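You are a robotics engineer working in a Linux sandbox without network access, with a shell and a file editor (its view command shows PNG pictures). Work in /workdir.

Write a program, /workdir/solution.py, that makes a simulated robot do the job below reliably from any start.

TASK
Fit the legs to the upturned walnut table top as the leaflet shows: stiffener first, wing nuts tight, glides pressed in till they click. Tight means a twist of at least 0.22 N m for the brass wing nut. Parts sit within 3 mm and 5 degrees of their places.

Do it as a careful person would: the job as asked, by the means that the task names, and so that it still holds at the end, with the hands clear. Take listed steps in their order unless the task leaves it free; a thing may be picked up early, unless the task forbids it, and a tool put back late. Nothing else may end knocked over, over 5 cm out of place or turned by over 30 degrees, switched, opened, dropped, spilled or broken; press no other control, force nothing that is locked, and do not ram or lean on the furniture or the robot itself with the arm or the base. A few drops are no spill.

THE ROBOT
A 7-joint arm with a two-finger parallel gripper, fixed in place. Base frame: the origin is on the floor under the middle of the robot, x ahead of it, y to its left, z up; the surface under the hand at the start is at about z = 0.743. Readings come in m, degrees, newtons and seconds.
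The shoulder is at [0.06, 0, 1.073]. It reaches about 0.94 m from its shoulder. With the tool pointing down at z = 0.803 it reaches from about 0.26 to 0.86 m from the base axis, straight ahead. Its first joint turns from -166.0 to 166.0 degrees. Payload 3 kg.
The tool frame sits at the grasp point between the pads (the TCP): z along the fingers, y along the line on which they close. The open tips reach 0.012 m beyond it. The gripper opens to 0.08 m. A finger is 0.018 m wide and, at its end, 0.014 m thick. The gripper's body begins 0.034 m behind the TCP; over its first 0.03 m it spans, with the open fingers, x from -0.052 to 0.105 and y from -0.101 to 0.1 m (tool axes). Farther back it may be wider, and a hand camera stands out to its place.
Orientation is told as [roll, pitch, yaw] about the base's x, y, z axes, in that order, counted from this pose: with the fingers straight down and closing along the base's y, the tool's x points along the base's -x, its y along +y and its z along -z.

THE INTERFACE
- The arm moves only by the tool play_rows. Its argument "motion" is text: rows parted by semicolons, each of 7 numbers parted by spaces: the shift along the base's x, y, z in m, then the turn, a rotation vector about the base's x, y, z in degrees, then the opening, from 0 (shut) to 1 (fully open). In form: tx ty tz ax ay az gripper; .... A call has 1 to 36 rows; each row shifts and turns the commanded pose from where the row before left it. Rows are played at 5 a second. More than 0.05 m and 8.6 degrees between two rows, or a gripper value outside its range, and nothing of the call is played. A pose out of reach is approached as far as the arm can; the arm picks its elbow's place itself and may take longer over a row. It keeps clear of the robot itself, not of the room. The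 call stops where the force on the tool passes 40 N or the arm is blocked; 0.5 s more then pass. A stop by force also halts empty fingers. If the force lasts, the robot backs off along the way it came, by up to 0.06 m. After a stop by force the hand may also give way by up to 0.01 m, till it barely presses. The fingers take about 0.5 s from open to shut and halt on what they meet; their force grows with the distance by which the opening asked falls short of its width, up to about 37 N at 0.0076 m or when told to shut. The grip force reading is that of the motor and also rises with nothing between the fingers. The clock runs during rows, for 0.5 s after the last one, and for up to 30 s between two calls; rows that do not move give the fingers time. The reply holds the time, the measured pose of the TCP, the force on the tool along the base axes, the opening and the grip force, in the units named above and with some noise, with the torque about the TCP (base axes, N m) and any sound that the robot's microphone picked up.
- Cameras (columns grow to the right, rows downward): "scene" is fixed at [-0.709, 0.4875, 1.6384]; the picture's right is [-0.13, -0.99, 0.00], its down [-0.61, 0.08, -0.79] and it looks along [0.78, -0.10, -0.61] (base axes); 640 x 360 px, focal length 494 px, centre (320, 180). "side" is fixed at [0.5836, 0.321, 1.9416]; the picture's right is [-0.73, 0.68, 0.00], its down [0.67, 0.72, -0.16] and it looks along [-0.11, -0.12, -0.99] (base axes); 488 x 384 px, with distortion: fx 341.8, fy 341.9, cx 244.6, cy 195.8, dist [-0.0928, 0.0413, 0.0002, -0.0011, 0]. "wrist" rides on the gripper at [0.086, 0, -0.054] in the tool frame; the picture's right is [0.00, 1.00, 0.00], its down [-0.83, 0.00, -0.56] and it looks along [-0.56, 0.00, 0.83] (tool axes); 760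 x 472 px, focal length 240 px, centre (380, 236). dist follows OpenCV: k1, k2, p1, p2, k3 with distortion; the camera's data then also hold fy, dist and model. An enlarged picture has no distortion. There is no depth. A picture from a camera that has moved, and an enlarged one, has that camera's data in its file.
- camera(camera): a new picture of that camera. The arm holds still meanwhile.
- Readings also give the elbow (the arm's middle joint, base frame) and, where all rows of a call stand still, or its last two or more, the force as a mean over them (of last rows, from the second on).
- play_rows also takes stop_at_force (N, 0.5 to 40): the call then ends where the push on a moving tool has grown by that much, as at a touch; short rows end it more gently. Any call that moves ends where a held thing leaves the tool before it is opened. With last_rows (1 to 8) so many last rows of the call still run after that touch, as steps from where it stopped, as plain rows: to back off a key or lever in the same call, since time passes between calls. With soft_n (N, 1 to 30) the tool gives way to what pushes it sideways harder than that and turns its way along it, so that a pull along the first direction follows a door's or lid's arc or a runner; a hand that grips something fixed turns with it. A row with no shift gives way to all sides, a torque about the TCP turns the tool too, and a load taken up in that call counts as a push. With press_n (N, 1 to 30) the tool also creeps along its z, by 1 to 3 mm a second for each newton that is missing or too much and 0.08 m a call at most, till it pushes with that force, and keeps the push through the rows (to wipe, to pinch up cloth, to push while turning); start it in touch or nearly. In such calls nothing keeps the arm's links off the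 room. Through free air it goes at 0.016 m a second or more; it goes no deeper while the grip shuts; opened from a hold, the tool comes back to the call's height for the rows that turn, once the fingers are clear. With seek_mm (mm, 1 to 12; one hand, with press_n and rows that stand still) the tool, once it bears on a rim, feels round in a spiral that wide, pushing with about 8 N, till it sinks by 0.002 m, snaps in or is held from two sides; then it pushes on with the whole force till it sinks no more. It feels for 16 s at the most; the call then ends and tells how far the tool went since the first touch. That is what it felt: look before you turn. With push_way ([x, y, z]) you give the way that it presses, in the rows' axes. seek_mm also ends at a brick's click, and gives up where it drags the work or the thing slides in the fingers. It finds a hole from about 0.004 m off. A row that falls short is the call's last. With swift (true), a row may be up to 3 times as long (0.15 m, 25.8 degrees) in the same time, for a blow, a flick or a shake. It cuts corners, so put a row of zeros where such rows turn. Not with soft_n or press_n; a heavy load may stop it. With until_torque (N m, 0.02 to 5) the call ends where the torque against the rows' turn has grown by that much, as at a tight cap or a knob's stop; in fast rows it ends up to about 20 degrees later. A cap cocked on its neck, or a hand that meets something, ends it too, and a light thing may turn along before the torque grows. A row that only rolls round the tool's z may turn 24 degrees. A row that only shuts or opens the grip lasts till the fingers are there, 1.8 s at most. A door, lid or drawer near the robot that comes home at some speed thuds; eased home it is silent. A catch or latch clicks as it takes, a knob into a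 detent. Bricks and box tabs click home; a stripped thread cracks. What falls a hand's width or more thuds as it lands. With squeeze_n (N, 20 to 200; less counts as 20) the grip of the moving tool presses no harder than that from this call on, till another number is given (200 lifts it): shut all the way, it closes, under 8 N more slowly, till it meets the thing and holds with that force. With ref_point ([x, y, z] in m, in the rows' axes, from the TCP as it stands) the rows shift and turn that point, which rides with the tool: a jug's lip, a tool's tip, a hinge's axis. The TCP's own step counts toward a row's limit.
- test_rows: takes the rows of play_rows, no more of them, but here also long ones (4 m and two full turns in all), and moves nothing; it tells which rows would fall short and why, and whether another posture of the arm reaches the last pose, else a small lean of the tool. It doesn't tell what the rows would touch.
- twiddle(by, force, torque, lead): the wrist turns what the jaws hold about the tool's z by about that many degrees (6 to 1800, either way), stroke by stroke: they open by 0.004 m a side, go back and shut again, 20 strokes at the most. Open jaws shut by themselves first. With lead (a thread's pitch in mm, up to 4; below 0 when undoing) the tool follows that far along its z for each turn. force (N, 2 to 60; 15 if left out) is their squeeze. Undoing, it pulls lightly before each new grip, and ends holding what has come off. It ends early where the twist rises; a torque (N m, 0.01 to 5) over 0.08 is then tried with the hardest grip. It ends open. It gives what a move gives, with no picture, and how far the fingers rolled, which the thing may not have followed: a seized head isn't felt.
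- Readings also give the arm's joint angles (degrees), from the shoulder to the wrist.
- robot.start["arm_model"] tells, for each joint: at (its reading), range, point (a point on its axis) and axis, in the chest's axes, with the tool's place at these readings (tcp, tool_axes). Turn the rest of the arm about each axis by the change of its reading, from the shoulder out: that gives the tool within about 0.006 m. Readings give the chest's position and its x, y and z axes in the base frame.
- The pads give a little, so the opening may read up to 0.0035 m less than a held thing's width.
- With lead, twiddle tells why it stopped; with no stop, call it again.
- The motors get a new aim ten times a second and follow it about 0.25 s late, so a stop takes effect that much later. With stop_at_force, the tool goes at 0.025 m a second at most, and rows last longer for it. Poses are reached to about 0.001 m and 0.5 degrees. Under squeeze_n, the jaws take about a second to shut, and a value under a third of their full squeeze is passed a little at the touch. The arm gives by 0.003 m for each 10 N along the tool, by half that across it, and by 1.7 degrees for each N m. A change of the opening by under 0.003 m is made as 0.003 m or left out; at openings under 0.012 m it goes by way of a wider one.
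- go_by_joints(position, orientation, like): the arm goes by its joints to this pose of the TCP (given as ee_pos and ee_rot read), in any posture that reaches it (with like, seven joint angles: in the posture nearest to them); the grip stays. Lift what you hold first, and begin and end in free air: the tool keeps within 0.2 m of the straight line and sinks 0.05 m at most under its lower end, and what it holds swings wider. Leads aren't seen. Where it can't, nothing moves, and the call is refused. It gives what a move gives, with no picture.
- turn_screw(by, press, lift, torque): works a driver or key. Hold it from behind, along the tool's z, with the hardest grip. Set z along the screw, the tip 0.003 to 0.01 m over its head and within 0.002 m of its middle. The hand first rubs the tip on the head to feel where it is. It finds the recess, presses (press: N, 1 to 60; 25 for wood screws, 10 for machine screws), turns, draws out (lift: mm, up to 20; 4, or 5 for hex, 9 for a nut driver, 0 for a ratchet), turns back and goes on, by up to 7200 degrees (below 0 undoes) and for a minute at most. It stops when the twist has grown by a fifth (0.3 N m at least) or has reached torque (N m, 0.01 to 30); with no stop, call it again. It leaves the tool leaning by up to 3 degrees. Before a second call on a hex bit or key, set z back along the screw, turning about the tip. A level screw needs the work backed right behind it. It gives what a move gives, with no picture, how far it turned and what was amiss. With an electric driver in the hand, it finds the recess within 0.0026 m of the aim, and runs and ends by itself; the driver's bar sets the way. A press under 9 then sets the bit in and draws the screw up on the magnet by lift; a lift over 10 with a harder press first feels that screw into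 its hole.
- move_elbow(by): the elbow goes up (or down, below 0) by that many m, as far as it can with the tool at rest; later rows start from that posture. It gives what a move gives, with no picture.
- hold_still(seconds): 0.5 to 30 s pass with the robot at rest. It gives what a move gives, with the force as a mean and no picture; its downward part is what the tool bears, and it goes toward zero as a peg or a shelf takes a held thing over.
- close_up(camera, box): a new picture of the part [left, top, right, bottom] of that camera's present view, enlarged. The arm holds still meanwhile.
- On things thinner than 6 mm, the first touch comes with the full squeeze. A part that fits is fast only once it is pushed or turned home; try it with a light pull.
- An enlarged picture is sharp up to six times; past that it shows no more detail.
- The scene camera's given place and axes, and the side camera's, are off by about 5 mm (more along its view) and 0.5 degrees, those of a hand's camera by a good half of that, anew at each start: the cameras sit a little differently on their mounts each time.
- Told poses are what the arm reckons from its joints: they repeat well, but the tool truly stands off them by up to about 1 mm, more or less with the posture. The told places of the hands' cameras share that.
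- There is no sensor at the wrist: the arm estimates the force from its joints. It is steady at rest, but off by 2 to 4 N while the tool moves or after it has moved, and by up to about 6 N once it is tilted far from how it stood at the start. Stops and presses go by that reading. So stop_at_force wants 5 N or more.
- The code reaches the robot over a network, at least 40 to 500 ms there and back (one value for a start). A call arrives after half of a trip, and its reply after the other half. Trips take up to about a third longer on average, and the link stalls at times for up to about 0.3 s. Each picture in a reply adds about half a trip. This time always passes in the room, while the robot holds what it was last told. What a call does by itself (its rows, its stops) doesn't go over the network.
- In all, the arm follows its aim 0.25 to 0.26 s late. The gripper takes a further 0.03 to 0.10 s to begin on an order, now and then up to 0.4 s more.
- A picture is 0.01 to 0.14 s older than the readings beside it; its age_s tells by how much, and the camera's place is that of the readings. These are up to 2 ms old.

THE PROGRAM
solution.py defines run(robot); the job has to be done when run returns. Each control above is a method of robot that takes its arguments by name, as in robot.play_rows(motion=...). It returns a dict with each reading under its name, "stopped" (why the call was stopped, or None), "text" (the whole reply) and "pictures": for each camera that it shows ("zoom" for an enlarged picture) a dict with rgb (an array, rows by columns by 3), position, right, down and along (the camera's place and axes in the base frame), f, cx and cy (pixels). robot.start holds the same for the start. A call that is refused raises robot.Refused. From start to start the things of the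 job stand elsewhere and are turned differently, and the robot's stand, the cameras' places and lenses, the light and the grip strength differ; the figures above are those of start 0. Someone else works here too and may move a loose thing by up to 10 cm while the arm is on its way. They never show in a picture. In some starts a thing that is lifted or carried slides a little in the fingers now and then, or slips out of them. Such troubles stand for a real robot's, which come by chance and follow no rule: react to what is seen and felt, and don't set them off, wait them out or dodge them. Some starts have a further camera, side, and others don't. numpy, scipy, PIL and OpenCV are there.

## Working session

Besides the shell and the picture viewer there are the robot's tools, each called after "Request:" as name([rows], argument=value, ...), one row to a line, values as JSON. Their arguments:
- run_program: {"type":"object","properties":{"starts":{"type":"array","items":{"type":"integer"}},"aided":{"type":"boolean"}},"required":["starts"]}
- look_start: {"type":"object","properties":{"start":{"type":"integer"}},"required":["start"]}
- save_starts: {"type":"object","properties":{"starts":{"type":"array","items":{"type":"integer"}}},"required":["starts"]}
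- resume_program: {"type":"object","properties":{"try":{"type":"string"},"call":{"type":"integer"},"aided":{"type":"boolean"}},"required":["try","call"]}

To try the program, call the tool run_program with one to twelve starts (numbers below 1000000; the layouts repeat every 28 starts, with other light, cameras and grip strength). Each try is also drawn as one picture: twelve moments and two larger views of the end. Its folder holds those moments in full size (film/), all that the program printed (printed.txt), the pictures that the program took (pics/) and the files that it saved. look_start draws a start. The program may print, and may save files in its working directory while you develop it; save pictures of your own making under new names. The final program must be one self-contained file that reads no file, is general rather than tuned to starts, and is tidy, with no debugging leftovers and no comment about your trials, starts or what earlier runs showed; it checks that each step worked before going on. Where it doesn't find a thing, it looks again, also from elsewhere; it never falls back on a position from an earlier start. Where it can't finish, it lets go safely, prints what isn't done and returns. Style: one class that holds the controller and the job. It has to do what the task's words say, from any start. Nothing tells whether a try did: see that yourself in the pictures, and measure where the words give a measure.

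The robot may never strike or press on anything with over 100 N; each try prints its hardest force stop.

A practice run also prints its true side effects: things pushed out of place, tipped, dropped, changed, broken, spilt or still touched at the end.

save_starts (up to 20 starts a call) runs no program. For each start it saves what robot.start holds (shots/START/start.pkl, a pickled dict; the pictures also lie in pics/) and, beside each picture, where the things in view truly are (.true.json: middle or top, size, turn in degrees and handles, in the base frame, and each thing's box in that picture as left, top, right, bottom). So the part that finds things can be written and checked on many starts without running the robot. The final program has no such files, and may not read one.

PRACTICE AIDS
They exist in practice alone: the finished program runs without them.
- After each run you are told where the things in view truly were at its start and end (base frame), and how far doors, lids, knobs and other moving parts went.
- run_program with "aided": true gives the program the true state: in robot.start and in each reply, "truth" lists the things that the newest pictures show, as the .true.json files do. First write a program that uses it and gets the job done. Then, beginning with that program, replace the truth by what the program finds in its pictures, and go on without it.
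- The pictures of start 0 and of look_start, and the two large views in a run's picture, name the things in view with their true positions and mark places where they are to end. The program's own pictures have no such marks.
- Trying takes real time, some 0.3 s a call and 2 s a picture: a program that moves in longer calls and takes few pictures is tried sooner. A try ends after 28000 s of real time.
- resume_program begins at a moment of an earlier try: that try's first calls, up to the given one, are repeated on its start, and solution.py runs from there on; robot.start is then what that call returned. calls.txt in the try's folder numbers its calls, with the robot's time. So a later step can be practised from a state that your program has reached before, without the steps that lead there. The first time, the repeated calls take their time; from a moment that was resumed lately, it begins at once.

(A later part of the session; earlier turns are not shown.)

```bash
cd /workdir; cat src/job.py
```

```text
# ---------------------------------------------------------------- the controller and the job

MOUNT = pose((0.0861, 0, -0.0543), turn(Y, -34.216) @ turn(Z, 90))
PLAIN_LENS = Record(f=240.0, centre=np.array([380.0, 236.0]))
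TOUCH, NUDGE, PRESSES, TWIST, STROKE_OPENING = 8, 12, (26, 34), 0.42, 0.052

# Where the hand stands to look over the bench: x and y in the bench's axes, and its yaw off their y.
STATIONS = [(0.0, -0.16, 0), (0.36, -0.16, 0), (-0.36, -0.16, 0)]
MORE_STATIONS = [(-0.2, -0.06, 40), (-0.45, -0.03, -40), (-0.2, -0.18, -70), (0.2, -0.18, 70), (0.45, -0.03, 40),
                 (0.2, -0.06, -40), (0.0, -0.03, 130)]

# What is enlarged to line a part up with its seat.
LANDMARKS = {**{kind: [CORNERS[kind]] for kind in SMALL},
             "stiffener": [corners_of((side * 0.06, -0.045, 0), (side * 0.155, 0.045, 0.02)) for side in (-1, 1)],
             "frame": [CORNERS["frame"], *(corners_of((-0.025, side * 0.02, 0), (0.025, side * 0.06, 0.02))
                                           for side in (-1, 1))]}

# How a part may have slid (m), swung, sagged and spun (degrees) between the fingers.
SLIPS = {"stiffener": ((0,), range(-20, 21), (0,), (0,)),
         "frame": ((0, 0.014, 0.028), range(-10, 11, 2), range(-8, 9, 2), (0,)),
         **{kind: ((0,), range(-45, 46, 3), (0,), range(-18, 19, 9) if kind == "nut" else (0,)) for kind in SMALL}}


class Setback(Exception):
    """A step did not work out and has to be tried again."""


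class TableFitter:
    def __init__(self, robot):
        self.robot, self.reading = robot, robot.start
        self.aim, self.opening, self.mount = self.hand, self.width, MOUNT
        self.things, self.seats, self.shunned, self.last_seen = [], seats_in_order(), [], {}
        self.walnut, self.plane, self.outline = None, None, np.zeros((0, 2))
        self.cargo, self.held, self.held_width = None, None, 0.0

    # ------------------------------------------------------------ what is known

    @property
    def hand(self):
        attitude = Rotation.from_euler("xyz", self.reading["ee_rot"], degrees=True).as_matrix()
        return pose(self.reading["ee_pos"], attitude @ FINGERS_DOWN)

    @property
    def width(self):
        return self.reading["gripper_width"]

    @property
    def top(self):
        return self.things[0].place

    @property
    def bench(self):
        return self.top[2, 3] - TOP_HEIGHT

    def all_of(self, *kinds):
        return [thing for thing in self.things if thing.kind in kinds]

    def loose(self, *kinds):
        taken = [self.cargo, *(seat.part for seat in self.seats)]
        return [thing for thing in self.all_of(*kinds) if not any(thing is other for other in taken)]

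    def missing(self, *kinds):
        return sum(COUNTS.get(kind, 1) - len(self.all_of(kind)) for kind in kinds)

    def note(self, kind, place):
        self.things.append(Record(kind=kind, place=place, taken_from=None))

    def forget(self, thing):
        """Give up a thing's pose; from now on things of its kind may lie anyhow."""
        self.things = [other for other in self.things if other is not thing]
        self.last_seen[thing.kind] = middle_of(thing)

    def lies_on_top(self, thing):
        return thing is not self.cargo and np.all(np.abs(apply(inverse(self.top), middle_of(thing))[:2]) < (0.2, 0.145))

    def shift_top(self, place):
        """Take note that the top has moved to this place, with all that lies on it."""
        change = place @ inverse(self.top)
        for thing in list(filter(self.lies_on_top, self.things)):
            thing.place = change @ thing.place

    def host_of(self, seat):
        return seat.host.part if seat.host else self.things[0]

    def place_of(self, seat):
        return self.host_of(seat).place @ seat.place

    def lies_in(self, thing, seat):
        sideways, upward = misfit(thing.kind, thing.place, self.place_of(seat))
        return sideways < 0.006 and -0.003 < upward < ENTRIES[seat.kind].rest + 0.0025

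    def chart(self, without=None, ends=True, more=()):
        """The heights of all that stands on the bench; past the bench's ends there may be walls."""
        standing = [thing for thing in (*self.things, *more) if thing is not self.cargo and thing is not without]
        clouds = [apply(thing.place, SKINS[thing.kind]) for thing in standing]
        if ends and len(self.outline):
            clouds.append(apply(self.plane, [(x, y, 0.6) for y in np.arange(-0.3, 0.45, CELL) for x in
                                             (self.outline[:, 0].min() - 0.045, self.outline[:, 0].max() + 0.045)]))
        return chart_of(clouds, self.bench, self.shunned)

    # ------------------------------------------------------------ moving

    def rows_through(self, way):
        rows, aim = [], self.aim
        for target in way:
            change = change_between(aim, target)
            change = np.r_[change[:3].round(4), change[3:].round(1)]
            aim = nudged(aim, change)
            rows.append(" ".join(f"{value:.4f}" for value in (*change, min(1.0, self.opening / OPEN))))
        return "; ".join(rows), aim

    def play(self, way, **options):
        """Take the hand through these poses; tells why it was stopped, if it was."""
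        for first in range(0, len(way), 36):
            motion, self.aim = self.rows_through(way[first:first + 36])
            self.reading = self.robot.play_rows(motion=motion, **options)
            stopped, gap = self.reading["stopped"], change_between(self.aim, self.hand)
            if not stopped and (np.linalg.norm(gap[:3]) > 0.008 or np.linalg.norm(gap[3:]) > 5):
                stopped = "the arm has fallen short"
            if stopped or "press_n" in options:
                self.aim = self.hand
            if self.cargo:
                self.cargo.place = self.hand @ self.held
                if self.width < 0.001 or "left the tool" in (stopped or ""):
                    self.forget(self.cargo)
                    self.cargo = None
                    raise Setback("the part has slipped out of the fingers")
            if stopped:
                return stopped
        return None

    def follow(self, way, **options):
        """Take the hand through poses that should be free; a stop that wasn't asked for is a setback."""
        stopped = self.play(way, **options)
        if stopped and "asked" not in stopped:
            self.shunned.append(way[-1])
            raise Setback(stopped)

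    def move(self, target, step=0.02, **options):
        return self.play(way_between(self.aim, target, step) + [target], **options)

    def rise(self, height, step=0.01):
        return self.move(shifted(self.aim, height * Z), step)

    def lower(self, target, step=0.002):
        """Go down to the target gently, ending at a touch; tells how far above it the hand has stayed."""
        self.move(target, step, stop_at_force=TOUCH)
        return self.hand[2, 3] - target[2, 3]

    def grip(self, opening):
        self.opening = opening
        self.play([self.aim] * 2)

    def resync(self):
        """In free air, take a lasting gap between the commanded and the measured pose into account."""
        gap = change_between(self.aim, self.hand)
        gap[:3] *= np.abs(gap[:3]) > 0.00055
        gap[3:] *= np.abs(gap[3:]) > 0.4
        self.aim = nudged(self.aim, gap)
        return gap.any()

    def settle(self, target):
        """Come down on a pose in free air, more exactly than a plain move does."""
        for _ in range(4):
            self.follow(way_between(self.aim, shifted(target, 0.004 * Z), 0.01) + [target] * 3)
            if not self.resync():
                break

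    def travel(self, target, onward=None):
        """Go up, across over everything on the bench, and down to the target, if the arm reaches it and onward."""
        chart = self.chart(ends=False)
        skin = finger_skin(max(self.width, self.opening))
        if self.cargo:
            part = apply(self.held, SKINS[self.cargo.kind][::5])
            skin = np.vstack([skin, part + 0.08 * np.linalg.norm(part[:, :2], axis=1)[:, None] * Z])
        height = max(lifted_clear(chart, hand, skin)[2, 3]
                     for hand in [self.aim, *map(clear_of_shoulder, way_between(self.aim, target, 0.012, 4.0)), target])
        up, over = (shifted(hand, (height - hand[2, 3]) * Z) for hand in (self.aim, target))
        across = [clear_of_shoulder(hand) for hand in way_between(up, over, 0.03)[:-1]]
        way = [up, up, *across, over, over, over, target, target, target]
        self.check_reach([up, *across[2::3], over, target] + [onward] * (onward is not None))
        self.follow([hand for start, end in zip([self.aim, *way], way) for hand in way_between(start, end, 0.035)])
        self.resync()

    def stand_at(self, hand):
        """Open the fingers and go to look from this pose, or from as much higher as there is room."""
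        self.opening = OPEN
        self.travel(lifted_clear(self.chart(), clear_of_shoulder(hand), finger_skin(OPEN)))

    def station(self, x, y, yaw):
        return hand_at(apply(self.plane, (x, y, 0.29)), heading(self.plane[:3, 1]) + yaw)

    def unwind(self):
        """Bring the elbow back over the arm, high above the bench, if it has drifted sideways."""
        if abs(self.reading["joint angles"][2]) < 28:
            return
        way = heading(self.top[:3, 3] - SHOULDER)
        spot = SHOULDER + 0.56 * toward(way)
        try:
            self.travel(hand_at(spot, way))
        except Setback:
            self.rise(spot[2] - self.aim[2, 3], 0.02)
        with suppress(self.robot.Refused):
            self.reading = self.robot.go_by_joints(position=spot.tolist(), orientation=[0, 0, way],
                                                   like=[way, 0, 0, 116, 0, 62, 0])
            self.aim = self.hand

    def check_reach(self, way):
        if "fall short" in self.robot.test_rows(motion=self.rows_through(way)[0])["text"]:
            self.shunned.append(way[-1])
            raise Setback("the arm doesn't reach there")

    # ------------------------------------------------------------ looking

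    def wrist_view(self, picture):
        view = view_of(picture)
        view.hand, view.camera = self.hand, self.hand @ self.mount
        view.blinds = placed(inverse(self.mount), hand_solids(self.width))
        return view

    def look(self, points=None):
        """A picture from the wrist camera, enlarged round these points if there are any."""
        if points is None:
            return self.wrist_view(self.robot.camera(camera="wrist")["pictures"]["wrist"])
        size = 2 * PLAIN_LENS.centre
        spots = np.clip(pixels_of(PLAIN_LENS, apply(inverse(self.hand @ self.mount), points)), 0, size)
        half = np.clip((np.ptp(spots, axis=0) / size).max() * 0.6 + 0.015, 1 / 12, 0.5) * size
        middle = np.clip((spots.min(axis=0) + spots.max(axis=0)) / 2, half, size - half)
        frame = np.r_[middle - half, middle + half].round().astype(int).tolist()
        return self.wrist_view(self.robot.close_up(camera="wrist", box=frame)["pictures"]["zoom"])

    def masked(self, view, without=None):
        """The view together with all the known things that may hide something in it."""
        solids = [solid for thing in self.things if thing is not without
                  for solid in placed(inverse(view.camera) @ thing.place, SHAPES[thing.kind].solids)]
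        return Record(**{**vars(view), "blinds": view.blinds + solids})

    def best_of(self, view, fits):
        """Of several fits, the one that agrees best with the view's edges and colours; None if none does well."""
        for fit in fits:
            fit.merit = fit.support * (fit.support > 0.5)
            if fit.kind in COUNTS:
                match = colour_match(view, fit.kind, fit.place, self.walnut)
                sound = match.shown > 0.12 and fit.support > 0.58 and match.overlap + 2 * fit.support > 1.65
                fit.merit = sound * (fit.support + match.overlap / 2)
        return max((fit for fit in fits if fit.merit), key=lambda fit: fit.merit, default=None)

    def locate(self, kind, views, groups, reach, step):
        """The pose of the top, the holder or the leaflet near a guess from one of the groups, or None."""
        fit = self.best_of(views[0], [fit for guesses in groups for fit in
                                      fits_of(views, kind, guesses, reach, step, (step, step, 0.001, 0, 0, 4), 2)])
        return fit and fit.place

    def resting_guesses(self, kind, attitudes, view, blob):
        """The ways in which a part may lie on the surfaces that the line of sight to a blob meets."""
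        eye, spot = view.camera[:3, 3], blob[:3, 3]
        beds = {round(self.bench + height, 4) for height in (0, RIDGE_HEIGHT * (kind == "washer"))}
        for thing in self.all_of("top", "holder", "frame") if kind in SMALL else self.all_of("top"):
            beds |= {round(solid.corners[:, 2].max() + 0.001 * (thing.kind == "top"), 4)
                     for solid in placed(thing.place, SHAPES[thing.kind].solids)
                     if solid.bears and hidden(eye + 1.3 * (spot - eye)[None], eye, [solid], -0.008)[0]}
        guesses = []
        for bed, (rotation, period) in product(beds, attitudes):
            height = apply(resting(kind, rotation, spot, bed), CENTRES[kind])[2]
            centre = eye + (spot - eye) * (height - eye[2]) / (spot[2] - eye[2])
            yaws = range(0, period, 12) if kind in SMALL else heading(blob[:3, 0]) + np.arange(-4.5, 5, 1.5)
            lengthwise = blob[:3, int(kind == "frame")]
            guesses += [resting(kind, turn(Z, yaw) @ rotation, centre + shift * lengthwise, bed)
                        for yaw in yaws for shift in ((0,) if kind in SMALL else (-0.05, 0, 0.05))]
        return guesses

    def identify(self, kinds, blob, hints=(), without=None):
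        """Enlarge a spot and find which of these kinds of part lies there, and how; None if none does."""
        small = kinds[0] in SMALL
        around = blob[:3, 3] + corners_of((-0.024,) * 3, (0.024,) * 3) if small else apply(blob, CORNERS[kinds[0]])
        view = self.masked(self.look(around), without)
        reach, step, slack = (0.012, 0.001, (0.0007, 1.5, 1.5, 6)) if small else (0.028, 0.002, (0.0003, 0.2, 0.2, 3))
        fits = [fit for kind in kinds for fit in fits_of([view], kind, self.resting_guesses(kind, RESTS[kind], view, blob),
                                                         reach, step, (step, step, *slack), 6)]
        fits = [fit for fit in fits if not buried(view, fit)]
        if hints:
            fits += fits_of([view], kinds[0], hints, 0.004, 0.0007, (step, step, *slack), 3)
        for kind in kinds:
            if kind in self.last_seen and max((fit.support for fit in fits), default=0) < 0.8:
                guesses = self.resting_guesses(kind, ASKEW[kind], view, blob)
                fits += [fit for fit in fits_of([view], kind, guesses, reach, step, (0.002, 0.002, 0.002, 5, 5, 6), 8)
< truncated lines 287-535 >
..., 0.006)
        self.opening = OPEN
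        self.rise(0.03)
        if thing.kind == "stiffener":
            self.stand_at(side_on(thing.place))
        return thing

    def set_down(self):
        """Put the held part on a free spot of the top or, failing that, back where it lay."""
        def drops(held):
            return [*free(held), Record(place=self.cargo.taken_from, least=0.0005, most=0.014, cost=45.0)]

        free = drops_onto(self.cargo, self.top, self.chart())
        drop = self.drop_for(drops)
        self.travel(shifted(drop.place, 0.035 * Z) @ inverse(self.held), drop.place @ inverse(self.held))
        if self.check_cargo(self.close_looks()):
            drop = self.drop_for(drops, drop)
            self.travel(shifted(drop.place, (drop.height + 0.012) * Z) @ inverse(self.held))
        self.lower(shifted(drop.place, drop.height * Z) @ inverse(self.held), 0.0015)
        self.shunned.append(self.aim)
        if not self.refind(self.release()):
            raise Setback("the part hasn't stayed where it was set down")

    def sweep_for(self, thing):
        """The best way to push a small part to a freer place, but not towards the bench's edge; or None."""
        def inland(shift):
            spot = apply(inverse(self.plane), middle_of(thing) + shift)[:2]
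            return cv2.pointPolygonTest(np.float32(self.outline), spot.tolist(), True)

        shifts = [length * toward(heading(self.top[:3, 0]) + yaw) for length in (0.04, 0.1) for yaw in range(0, 360, 15)]
        shifts = [shift for shift in shifts if inland(shift) > min(0.04, inland(0) - 0.003)]
        return best_sweep(thing, self.chart(), self.chart(thing), shifts)

    def push(self, thing, way):
        """Push a part that can't be taken as it lies; it has to be found anew afterwards."""
        self.opening = way.opening
        self.travel(shifted(way.start, 0.03 * Z), way.start)
        self.shunned.append(way.start)
        if self.lower(way.start) < 0.004:
            self.move(way.end, 0.002, stop_at_force=TOUCH)
            self.move(shifted(self.aim, 0.2 * (way.start - self.aim)[:3, 3]))
        self.forget(thing)
        raise Setback(f"a {thing.kind} had to be pushed")

    def sighted(self, host, views, least):
        """A fit of the top or a frame close to its known pose, if the views give it that much support."""
        views = sorted((self.masked(view, host) for view in views),
                       key=lambda view: -in_sight(SHAPES[host.kind], inverse(view.camera) @ host.place, view).sum())
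        fits = fits_of(views, host.kind, [host.place], 0.006, 0.0005, (0.0007, 0.0007, 0.0002, 0, 0, 0.1), 1)
        return next((fit for fit in fits if fit.support > least), None)

    def line_up(self, seat):
        """Hold the part over its seat and measure both in the same pictures; tells the drop."""
        drops, host, drop = drops_into(seat.kind, self.place_of(seat)), self.host_of(seat), None
        for _ in range(4):
            drop = self.drop_for(drops, drop)
            hand = drop.place @ inverse(self.held)
            self.travel(hovering(self.chart(), hand, ENTRIES[seat.kind].entry + 0.02), shifted(hand, drop.height * Z))
            views = self.close_looks(drop.place)
            if not self.check_cargo(views):
                raise Setback("the held part can't be made out")
            drop = self.drop_for(drops, drop)
            change = change_between(hand, drop.place @ inverse(self.held))
            if np.linalg.norm(change[:3]) < 0.006 and np.linalg.norm(change[3:]) < 5:
                break
        fit = self.sighted(host, views, 0.45) or self.sighted(host, [self.look()], 0.3)
        if not fit:
            raise Setback("the seat isn't to be seen under the part")
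        drop.place = fit.place @ inverse(host.place) @ drop.place
        shift = (fit.place - host.place)[:3, 3] * (1, 1, 0)
        if seat.host:
            host.place = shifted(host.place, shift)
        elif np.linalg.norm(shift) > 0.0012:
            self.shift_top(shifted(self.top, shift))
        return drop

    def insert(self, seat):
        """Lower the held part into its seat, and let go once it is seen to have entered."""
        way = ENTRIES[seat.kind]
        for aside in (0 * X, 0 * X, *(0.001 * toward(yaw) for yaw in (0, 120, 240))):
            drop = self.line_up(seat)
            hand = shifted(drop.place, aside) @ inverse(self.held)
            self.settle(shifted(hand, (way.entry + 0.004) * Z))
            height = drop.height + self.lower(shifted(hand, drop.height * Z), 0.0015)
            if seat.kind in SMALL and height > way.entry - 0.0025:
                self.play([self.aim] * 2, press_n=TOUCH, seek_mm=3, push_way=[0, 0, -1])
            self.check_cargo(self.close_looks())
            sideways, upward = misfit(seat.kind, self.cargo.place, drop.place)
            if sideways < 0.003 and upward < drop.height + 0.004:
                break
            slope = self.cargo.place[2, 0] - drop.place[2, 0]
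            if seat.kind == "stiffener" and abs(slope) > 0.004:
                self.held = self.held @ pose((0.0035 * np.sign(slope), 0, 0))
            self.rise(0.015, 0.005)
        else:
            raise Setback("the part doesn't go into its seat")
        yaw = heading(self.top[:3, :3].T @ self.cargo.place[:3, 0])
        rested = drop.place @ level((0, 0, way.rest), yaw - heading(self.top[:3, :3].T @ drop.place[:3, 0]))
        thing = self.release()
        thing.place = rested
        if not (self.refind(thing, drop.place) and self.lies_in(thing, seat)):
            raise Setback("the part isn't in its seat")

    # ------------------------------------------------------------ fastening

    def check_seated(self, seat):
        """Back off, look at the part in this seat and tell how far it still stands above its place."""
        thing, home = seat.part, self.place_of(seat)
        self.rise(0.025)
        self.opening = OPEN
        self.rise(0.03)
        if not (self.refind(thing, pose((*thing.place[:2, 3], home[2, 3]))) and self.lies_in(thing, seat)):
            seat.part = None
            raise Setback(f"the {seat.kind} is no longer in its seat")
        return thing.place[2, 3] - home[2, 3]

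    def spin(self, nut, orbit):
        """Run a wing nut down its stud by pushing its wings round with one finger; tells whether it resisted."""
        first = np.argmin([abs(wrap(point.bearing - heading(nut.place[:3, 1]), 180)) for point in orbit])
        hands = [point.hand for point in orbit[first:] + orbit[:first]]
        self.opening = OPEN
        self.travel(shifted(hands[0], 0.025 * Z), hands[0])
        self.lower(hands[0], 0.004)
        return bool(self.play((hands[1:] + hands[:1]) * 7, stop_at_force=NUDGE))

    def swing(self, nut, lean, first, last, **options):
        """Turn the hand round a nut from one yaw to another."""
        yaws = np.linspace(first, last, int(abs(last - first) / 7.5) + 2)
        way = [turning_hand(nut.place[:3, 3], yaw, lean) for yaw in yaws]
        self.follow(way_between(self.aim, way[0]) + way[1:] + way[-1:], **options)

    def twist(self):
        """The torque with which the shut fingers turn the nut clockwise."""
        return self.reading["torque"][2]

    def wrench(self, nut, lane, start):
        """Turn a gripped wing nut along a lane; tells whether it resisted with the full twist."""
        twists = [self.twist()]
        if twists[0] < TWIST:
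            self.swing(nut, lane.lean, start, lane.last, until_torque=0.3)
            twists = [self.twist()]
        yaw = start + wrap(heading(-self.aim[:3, 0]) - start + 170) - 170
        while twists[-1] < TWIST + 0.15 and (len(twists) < 2 or np.mean(twists[-2:]) < TWIST):
            if yaw < lane.last - 3:
                return False
            step = 2 if twists[-1] > 0.15 else 3
            self.swing(nut, lane.lean, yaw, yaw - step)
            twists, yaw = twists + [self.twist()], yaw - step
        return True

    def stroke(self, nut):
        """Grip a wing nut, turn it as far as the hand has room and let go; tells whether it is tight."""
        lanes = lanes_at(self.chart(nut), nut.place[:3, 3])
        if not lanes:
            self.shunned.clear()
            raise Setback("the hand has no room to turn the wing nut")
        lane, start = best_stroke(lanes, heading(nut.place[:3, 0]))
        hand = turning_hand(nut.place[:3, 3], start, lane.lean)
        self.opening = STROKE_OPENING
        self.travel(shifted(hand, 0.025 * Z), hand)
        self.settle(hand)
        self.grip(0.0)
        try:
            return self.width > 0.01 and self.wrench(nut, lane, start)
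        finally:
            self.grip(STROKE_OPENING)

    def tighten(self, seat):
        """Turn a wing nut till it sits on its washer and resists with the full twist."""
        nut, resisted = seat.part, False
        gap = nut.place[2, 3] - self.place_of(seat)[2, 3]
        for _ in range(20):
            self.unwind()
            orbit = gap > 0.0022 and not resisted and best_orbit(self.chart(nut), nut.place[:3, 3] - gap * Z)
            resisted, tight = (self.spin(nut, orbit), False) if orbit else (False, self.stroke(nut))
            gap = self.check_seated(seat)
            if tight and gap < 0.003:
                return
        raise Setback("the wing nut doesn't get tight")

    def press(self, seat):
        """Press a glide home with the shut fingers."""
        hand = best_press(self.chart(seat.part), apply(seat.part.place, (0, 0, 0.021)))
        self.opening = 0.0
        self.travel(shifted(hand, 0.012 * Z), shifted(hand, -0.003 * Z))
        for force in PRESSES:
            self.move(shifted(hand, 0.002 * Z), 0.004)
            self.move(shifted(hand, -0.022 * Z), 0.001, stop_at_force=force)
            clicked = "snap" in str(self.reading.get("heard"))
            if clicked:
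                break
        if self.check_seated(seat) > 0.0017 and not clicked:
            raise Setback("the glide hasn't clicked home")

    # ------------------------------------------------------------ the job

    def to_be_moved(self, seat):
        """Loose parts that lie in a seat's way, or that the frames would shut in once they are on."""
        area = apply(self.place_of(seat), CORNERS[seat.kind])
        found = [thing for thing in self.loose(*COUNTS) if thing.kind != seat.kind and depth_in(
            chart_of([apply(thing.place, SKINS[thing.kind])], self.bench, []),
            apply(self.place_of(seat), SKINS[seat.kind]), NEAR) > 0.001]
        if seat.kind == "frame":
            frames = [Record(kind="frame", place=self.place_of(other)) for other in self.seats if other.kind == "frame"]
            for thing in self.loose(*SMALL):
                charts = [self.chart(without, more=frames) for without in (None, thing)]
                if not grips_on(thing, *charts) and np.linalg.norm(area[:, :2] - thing.place[:2, 3], axis=1).min() < 0.3:
                    found.append(thing)
        return found

    def fetch(self, seat):
        """Bring a part into this seat or, while that can't be done, move whatever helps towards it."""
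        def distance(thing, point):
            return np.linalg.norm(apply(thing.place, CORNERS[thing.kind]) - point, axis=1).min()

        parts = sorted(self.loose(seat.kind), key=lambda thing: distance(thing, self.place_of(seat)[:3, 3]))
        gaps = [(min(distance(thing, middle_of(part)) for part in parts), thing)
                for thing in self.loose(*COUNTS) if thing.kind != seat.kind and thing.taken_from is None]
        neighbours = [thing for gap, thing in sorted(gaps, key=lambda entry: entry[0]) if gap < 0.1]
        obstacles = self.to_be_moved(seat)
        for things, goal in ((obstacles, None), (parts, seat), (parts, None), (neighbours, None)):
            for thing in things:
                way = things is parts and not goal and best_tipping(thing, self.chart(thing))
                if way:
                    return self.push(thing, way)
                grip = self.grip_for(thing, goal)
                if grip:
                    self.take(thing, goal, grip)
                    return self.insert(seat) if goal else self.set_down()
        for thing in (*obstacles, *parts):
            way = thing.kind in SMALL and self.sweep_for(thing)
            if way:
                return self.push(thing, way)
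        for thing in parts:
            self.forget(thing)
        raise Setback(f"the hand can't get at the {seat.kind}")

    def advance(self, seat):
        """Do the next thing that a seat needs."""
        self.unwind()
        if not seat.part:
            seat.part = next((thing for thing in self.loose(seat.kind) if self.lies_in(thing, seat)), None)
        if seat.part:
            if seat.kind == "frame":
                seat.part.place = seat.part.place @ level((0, 0, 0), 180 * (seat.part.place[:3, 0] @ self.top[:3, 0] < 0))
            elif seat.kind == "nut":
                self.tighten(seat)
            elif seat.kind == "glide":
                self.press(seat)
            seat.done = True
        elif not self.loose(seat.kind):
            raise Setback(f"no {seat.kind} is to be seen")
        else:
            self.fetch(seat)

    def recover(self):
        """After a setback: put down what is held, get clear, and look for what is missing."""
        if self.cargo:
            self.unwind()
            self.set_down()
        self.rise(max(0.02, self.bench + 0.12 - self.aim[2, 3]))
        self.grip(OPEN)
        self.scan(self.look())
        self.unwind()
        self.check_top()
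        seat = next(seat for seat in self.seats if not seat.done)
        if self.missing(seat.kind) and not seat.part:
            self.inspect(seat)
        self.survey(*COUNTS)

    def persist(self, step, finished):
        """Repeat a step, recovering from its setbacks, till it is finished; tells whether it got there."""
        troubled = False
        for _ in range(20):
            try:
                if troubled and self.outline.size:
                    self.recover()
                troubled = False
                step()
            except (Setback, self.robot.Refused) as setback:
                print("Setback:", setback)
                troubled = True
            if finished():
                return True
        return False

    def work(self):
        ready = self.persist(self.get_bearings, lambda: self.outline.size)
        for seat in self.seats:
            ready = ready and self.persist(lambda: self.advance(seat), lambda: seat.done)
        with suppress(Setback):
            if self.cargo:
                self.lower(shifted(self.aim, (self.bench - self.aim[2, 3]) * Z))
                self.release()
        self.rise(max(0.0, BENCH + 0.28 - self.aim[2, 3]))
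        undone = [seat.kind for seat in self.seats if not seat.done]
        print("Not done: " + ", ".join(undone) if undone else "The legs are fitted.")
```

```bash
cd /workdir; sed -n 285,540p src/job.py
```

```text
                guesses = self.resting_guesses(kind, ASKEW[kind], view, blob)
                fits += [fit for fit in fits_of([view], kind, guesses, reach, step, (0.002, 0.002, 0.002, 5, 5, 6), 8)
                         if colour_match(view, kind, fit.place, self.walnut).overlap > 0.5 and not buried(view, fit)]
        others = [middle_of(thing) for thing in self.all_of(*kinds) if thing is not without]
        return self.best_of(view, [fit for fit in fits if all(np.linalg.norm(middle_of(fit) - other) > 0.012
                                                              for other in others)])

    def refind(self, thing, seat=None):
        """Measure anew how a thing lies, maybe in a seat at this pose; forgets it if it is no longer there."""
        blob = pose(middle_of(thing), thing.place[:3, :3]) if thing.kind in SMALL else shifted(thing.place, 0.005 * Z)
        fit = self.identify([thing.kind], blob, [thing.place, *(() if seat is None else poses_in(thing.kind, seat))], thing)
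        if fit:
            thing.place = fit.place
        else:
            self.forget(thing)
        return bool(fit)

    def scan(self, view):
        """Check the loose parts nearby against a picture, and look in it for those that are missing."""
        for thing in self.loose(*COUNTS):
            match = colour_match(self.masked(view, thing), thing.kind, thing.place, self.walnut)
            nearby = np.linalg.norm(middle_of(thing) - view.camera[:3, 3]) < 0.42
            if nearby and match.shown > 0.6 and match.overlap < 0.45:
                self.refind(thing)
        if self.missing("leaflet"):
            self.find_leaflet([view])
        for kinds in (["frame"], ["stiffener"], ["nut"], ["washer", "glide"]):
            for sought in filter(self.missing, kinds):
                blobs = blobs_of(sought, self.masked(view), self.plane, self.outline, self.walnut,
                                 self.last_seen.get(sought))
                for blob in blobs[:self.missing(*kinds) + 1 + (sought in self.last_seen)]:
                    fit = self.missing(sought) and self.identify(kinds, blob)
                    if fit and self.missing(fit.kind):
                        self.note(fit.kind, fit.place)
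        self.find_holder()

    def find_leaflet(self, views):
        views = [self.masked(view) for view in views]
        groups = [[self.top @ level((x, 0.24, -TOP_HEIGHT), yaw) for yaw in range(-30, 31, 2)]
                  for x in (-0.2, -0.1, 0, 0.1, 0.2)]
        place = self.locate("leaflet", views, groups, 0.07, 0.005)
        if place is not None and colour_match(views[0], "leaflet", place, self.walnut).overlap > 0.5:
            self.note("leaflet", place)

    def find_holder(self):
        """The holder has the bench's colour, so it is sought under the washers that lie on its ridge."""
        washers = np.array([thing.place[:3, 3] for thing in self.loose("washer")
                            if abs(thing.place[2, 3] - self.bench - RIDGE_HEIGHT) < 0.003]).reshape(-1, 3)
        for holder in self.all_of("holder"):
            if np.any(np.abs(apply(inverse(holder.place), washers)[:, :2] - (0.028, 0)) > (0.012, 0.125)):
                self.forget(holder)
        if not self.missing("holder") or not len(washers):
            return
        middle = washers.mean(axis=0)
        yaws = range(0, 360, 3)
        if len(washers) > 1:
            yaws = heading(washers[-1] - washers[0]) + np.array([-91, -90, -89, 89, 90, 91])
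        guesses = [level((*middle[:2], self.bench), yaw) @ pose((-0.028, y, 0))
                   for yaw in yaws for y in np.arange(-0.09, 0.1, 0.03)]
        view = self.look(np.vstack([apply(guess, CORNERS["holder"]) for guess in guesses]))
        place = self.locate("holder", [self.masked(view)], [guesses], 0.006, 0.0015)
        if place is not None:
            self.note("holder", place)

    def survey(self, *kinds):
        """Look over the bench from one station after another till nothing of these kinds is missing."""
        stations = sorted(STATIONS, key=lambda spot: np.linalg.norm((self.station(*spot) - self.aim)[:3, 3]))
        for x, y, yaw in stations + MORE_STATIONS:
            if not self.missing(*kinds):
                break
            try:
                self.stand_at(self.station(x, y, yaw))
            except Setback:
                continue
            view = self.look()
            if not yaw:
                corners = np.vstack([self.outline, bench_outline(self.masked(view), self.plane, self.walnut)])
                self.outline = corners[ConvexHull(corners).vertices] if len(corners) > 2 else corners
            self.scan(view)

    def find_top(self, guesses):
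        """Look down on each guess in turn, and then all round, till the top is in view."""
        around = [pose(SHOULDER + 0.55 * toward(yaw)) for yaw in (0, 45, 90, -45, -90)]
        self.rise(max(0.0, BENCH + 0.36 - self.aim[2, 3]), 0.025)
        for guess in guesses + around:
            way = (guess[:3, 3] - SHOULDER) * (1, 1, 0)
            spot = SHOULDER + unit(way) * np.clip(np.linalg.norm(way) - 0.1, 0.38, 0.6)
            self.move(hand_at((*spot[:2], BENCH + 0.36), heading(way)), 0.035)
            self.play([self.aim])
            view = self.look()
            rough = top_guesses([view])[0]
            place = self.locate("top", [view], [[rough @ level((0, 0, 0), yaw) for yaw in range(-15, 16, 2)]], 0.06, 0.004)
            if place is not None:
                colours, shown = floor_plan(view, place, (0.19, 0.13), 0.004)
                self.walnut = np.median(colours[shown], axis=0)
                return place @ level((0, 0, 0), 180 * (place[:3, 1] @ way < 0)), view
        raise Setback("the table top is nowhere to be seen")

    def check_top(self):
        """Look whether the top is still where it was."""
        self.stand_at(self.station(*STATIONS[0]))
        view = self.masked(self.look(), self.things[0])
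        near = fit_pose([view], "top", self.top, (0.001, 0.001, 0, 0, 0, 0.3), (3, 2, 2))
        far = fits_of([view], "top", [self.top @ level((0, 0, 0), yaw) for yaw in range(-30, 31, 2)], 0.1, 0.004,
                      (0.004, 0.004, 0, 0, 0, 2), 2)
        near.support += 0.05
        fit = self.best_of(view, [near, *far])
        if fit and np.abs(apply(fit.place, STUDS) - apply(self.top, STUDS)).max() > 0.003:
            self.shift_top(fit.place)
            for thing in filter(self.lies_on_top, self.loose(*SMALL)):
                self.forget(thing)

    def inspect(self, seat):
        """Look whether a part that is missing lies in this seat."""
        place = self.place_of(seat)
        self.stand_at(best_press(self.chart(), place[:3, 3] + 0.08 * Z) if seat.kind in SMALL else side_on(place))
        self.note(seat.kind, place)
        self.refind(self.things[-1], place)

    def feel_top(self):
        """Touch the top with the fingertips to learn its height."""
        spot = apply(self.top, (0, -0.06, TIP + 0.012))
        self.opening = 0.02
        self.travel(hand_at(spot, heading(spot - SHOULDER)))
        if self.lower(shifted(self.aim, -0.03 * Z), 0.001) < 0.003:
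            raise Setback("the fingers haven't met the table top")
        self.top[2, 3] = self.hand[2, 3] - TIP
        self.opening = OPEN

    def calibrate(self):
        """Find how the wrist camera sits on the hand, and the top exactly, from views all round the studs."""
        views = []
        for x, yaws in ((-0.145, (-60, 30, 120)), (0.145, (120, 30, -60))):
            spot = apply(self.top, (x, 0, 0))
            for yaw in yaws:
                self.travel(hand_at(spot + (0.125 if yaw == 30 else 0.155) * Z, heading(spot - SHOULDER) + yaw))
                views.append(self.look(spot + corners_of((-0.05, -0.05, 0), (0.05, 0.05, STUD_HEIGHT))))
                if yaw == 30:
                    views.append(self.look())

        def staged(change, view):
            camera = view.hand @ self.mount @ nudged(np.eye(4), change[6:])
            return SHAPES["top"], inverse(camera) @ nudged(self.top, change[:6])

        slack = (0.003, 0.003, 0, 0.1, 0.1, 1, 0.003, 0.003, 0.004, 0.4, 0.4, 0.4)
        change, support = fit_edges(views, staged, slack, (30, 30, 20, 20, 12, 8, 8, 5, 3, 2, 2))
        self.mount = self.mount @ nudged(np.eye(4), change[6:])
        self.things[0].place = nudged(self.top, change[:6])
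        return support > 0.7 and views[2::4]

    def get_bearings(self):
        pictures = self.robot.start["pictures"]
        place, view = self.find_top(top_guesses([view_of(pictures["scene"]), self.wrist_view(pictures["wrist"])]))
        self.things = []
        self.note("top", place)
        self.feel_top()
        views = self.calibrate() or self.calibrate()
        if not views:
            raise Setback("the wrist camera's pictures don't agree with the table top")
        self.plane = self.top @ pose((0, 0.08, 0.01 - TOP_HEIGHT))
        self.find_leaflet([Record(**{**vars(each), "camera": each.hand @ self.mount}) for each in (view, *views)])
        self.survey(*COUNTS, "leaflet", "holder")

    def check_cargo(self, views):
        """Measure how the held part sits between the fingers; tells whether it could be made out."""
        thing, pivot = self.cargo, self.hand @ pose(rotation=turn(X, 90))
        views = [self.masked(view, thing) for view in views]
        bar = thing.kind == "stiffener"
        slack = (0.001 * (not bar), 0.001, 0.0003, 1.5, 1.5, 3)
        fits = [fit_pose(views, thing.kind, thing.place, (0, 0, 0.0003, 0, 1.5, 0) if bar else slack,
                         (20, 12, 8, 5, 3, 2), pivot)]
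        fits[0].support += 0.1
        if fits[0].support < 0.93:
            guesses = [self.hand @ pose(slide * Z, turn(Y, swing) @ turn(X, sag)) @ self.held @ level(0 * Z, spin)
                       for slide, swing, sag, spin in product(*SLIPS[thing.kind])]
            fits += fits_of(views, thing.kind, guesses, 0.0084, 0.0007, slack, 6, pivot)
        fit = self.best_of(views[0], fits)
        if fit:
            thing.place, self.held = fit.place, inverse(self.hand) @ fit.place
        return bool(fit)

    def close_looks(self, *places):
        """Enlarged pictures of the held part and of the poses that it is to take."""
        return [self.look(np.vstack([apply(place, points) for place in (self.cargo.place, *places)]))
                for points in LANDMARKS[self.cargo.kind]]

    # ------------------------------------------------------------ handling

    def grip_for(self, thing, seat, near=None):
        """The best grip to bring a thing to that seat or, without one, to a free spot on the top; or None."""
        others = self.chart(thing)
        drops = drops_into(thing.kind, self.place_of(seat)) if seat else drops_onto(thing, self.top, others)
        return best_grip(thing, self.chart(), others, drops, *((self.aim, 0.003) if near is None else (near, 0.1)))

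    def drop_for(self, drops, former=None):
        """The best way to let go of the held part, keeping to a former one while that still serves."""
        chart = self.chart()
        drop = (former and best_drop(chart, self.held, self.held_width, [former])
                or best_drop(chart, self.held, self.held_width, drops(self.held)))
        if not drop:
            raise Setback("there is no room to let go of the part as it is held")
        return drop

    def approach(self, thing, seat, grip):
        """Come over a thing, looking twice on the way, and tell the grip for it as it lies now."""
        missing = self.missing(*COUNTS)
        for attempt in range(4):
            if thing.kind == "stiffener":
                self.stand_at(side_on(thing.place))
            else:
                self.opening = grip.opening if attempt else OPEN
                height = 0.04 if attempt else max(0.06, self.bench + 0.15 - grip.hand[2, 3])
                self.travel(shifted(grip.hand, height * Z), grip.hand)
            if attempt:
                self.refind(thing)
            else:
                self.scan(self.look())
            if self.missing(*COUNTS) > missing or not any(thing is other for other in self.things):
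                raise Setback("a part is no longer where it was")
            former, grip = grip, self.grip_for(thing, seat, grip.hand)
            if not grip:
                raise Setback("the part can't be taken as it lies")
            if attempt and alike(former.hand, grip.hand):
                return grip
        raise Setback("the pictures disagree on how the part lies")

    def take(self, thing, seat, grip):
        grip = self.approach(thing, seat, grip)
        self.opening = grip.opening
        self.travel(shifted(grip.hand, 0.035 * Z), grip.hand)
        self.settle(shifted(grip.hand, 0.03 * Z))
        blocked = self.lower(shifted(grip.hand, 0.004 * Z), 0.004) > 0.003
        blocked = blocked or self.lower(shifted(grip.hand, -grip.deeper * Z), 0.001) > 0.002 + grip.deeper
        if not blocked:
            self.grip(grip.pinch.width + 0.004)
            self.grip(0.0)
        if blocked or not -0.005 < self.width - grip.pinch.width < 0.002:
            self.shunned.append(grip.hand)
            self.grip(grip.opening)
            raise Setback("the fingers haven't got hold of the part")
        closing = self.hand[:3, 1]
        aside = (self.hand[:3, 3] - apply(thing.place, grip.pinch.point)) @ closing
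        self.cargo, self.held_width, thing.taken_from = thing, grip.pinch.width, thing.place
        self.held = inverse(self.hand) @ shifted(grip.part, aside * closing)
        self.rise(0.02, 0.005)

    def release(self):
        """Open the fingers just enough, draw them off and tell what they held."""
        thing, self.cargo = self.cargo, None
        self.grip(self.held_width + 0.007)
        self.rise(0.03, 0.006)
        self.opening = OPEN
        self.rise(0.03)
        if thing.kind == "stiffener":
            self.stand_at(side_on(thing.place))
        return thing
```

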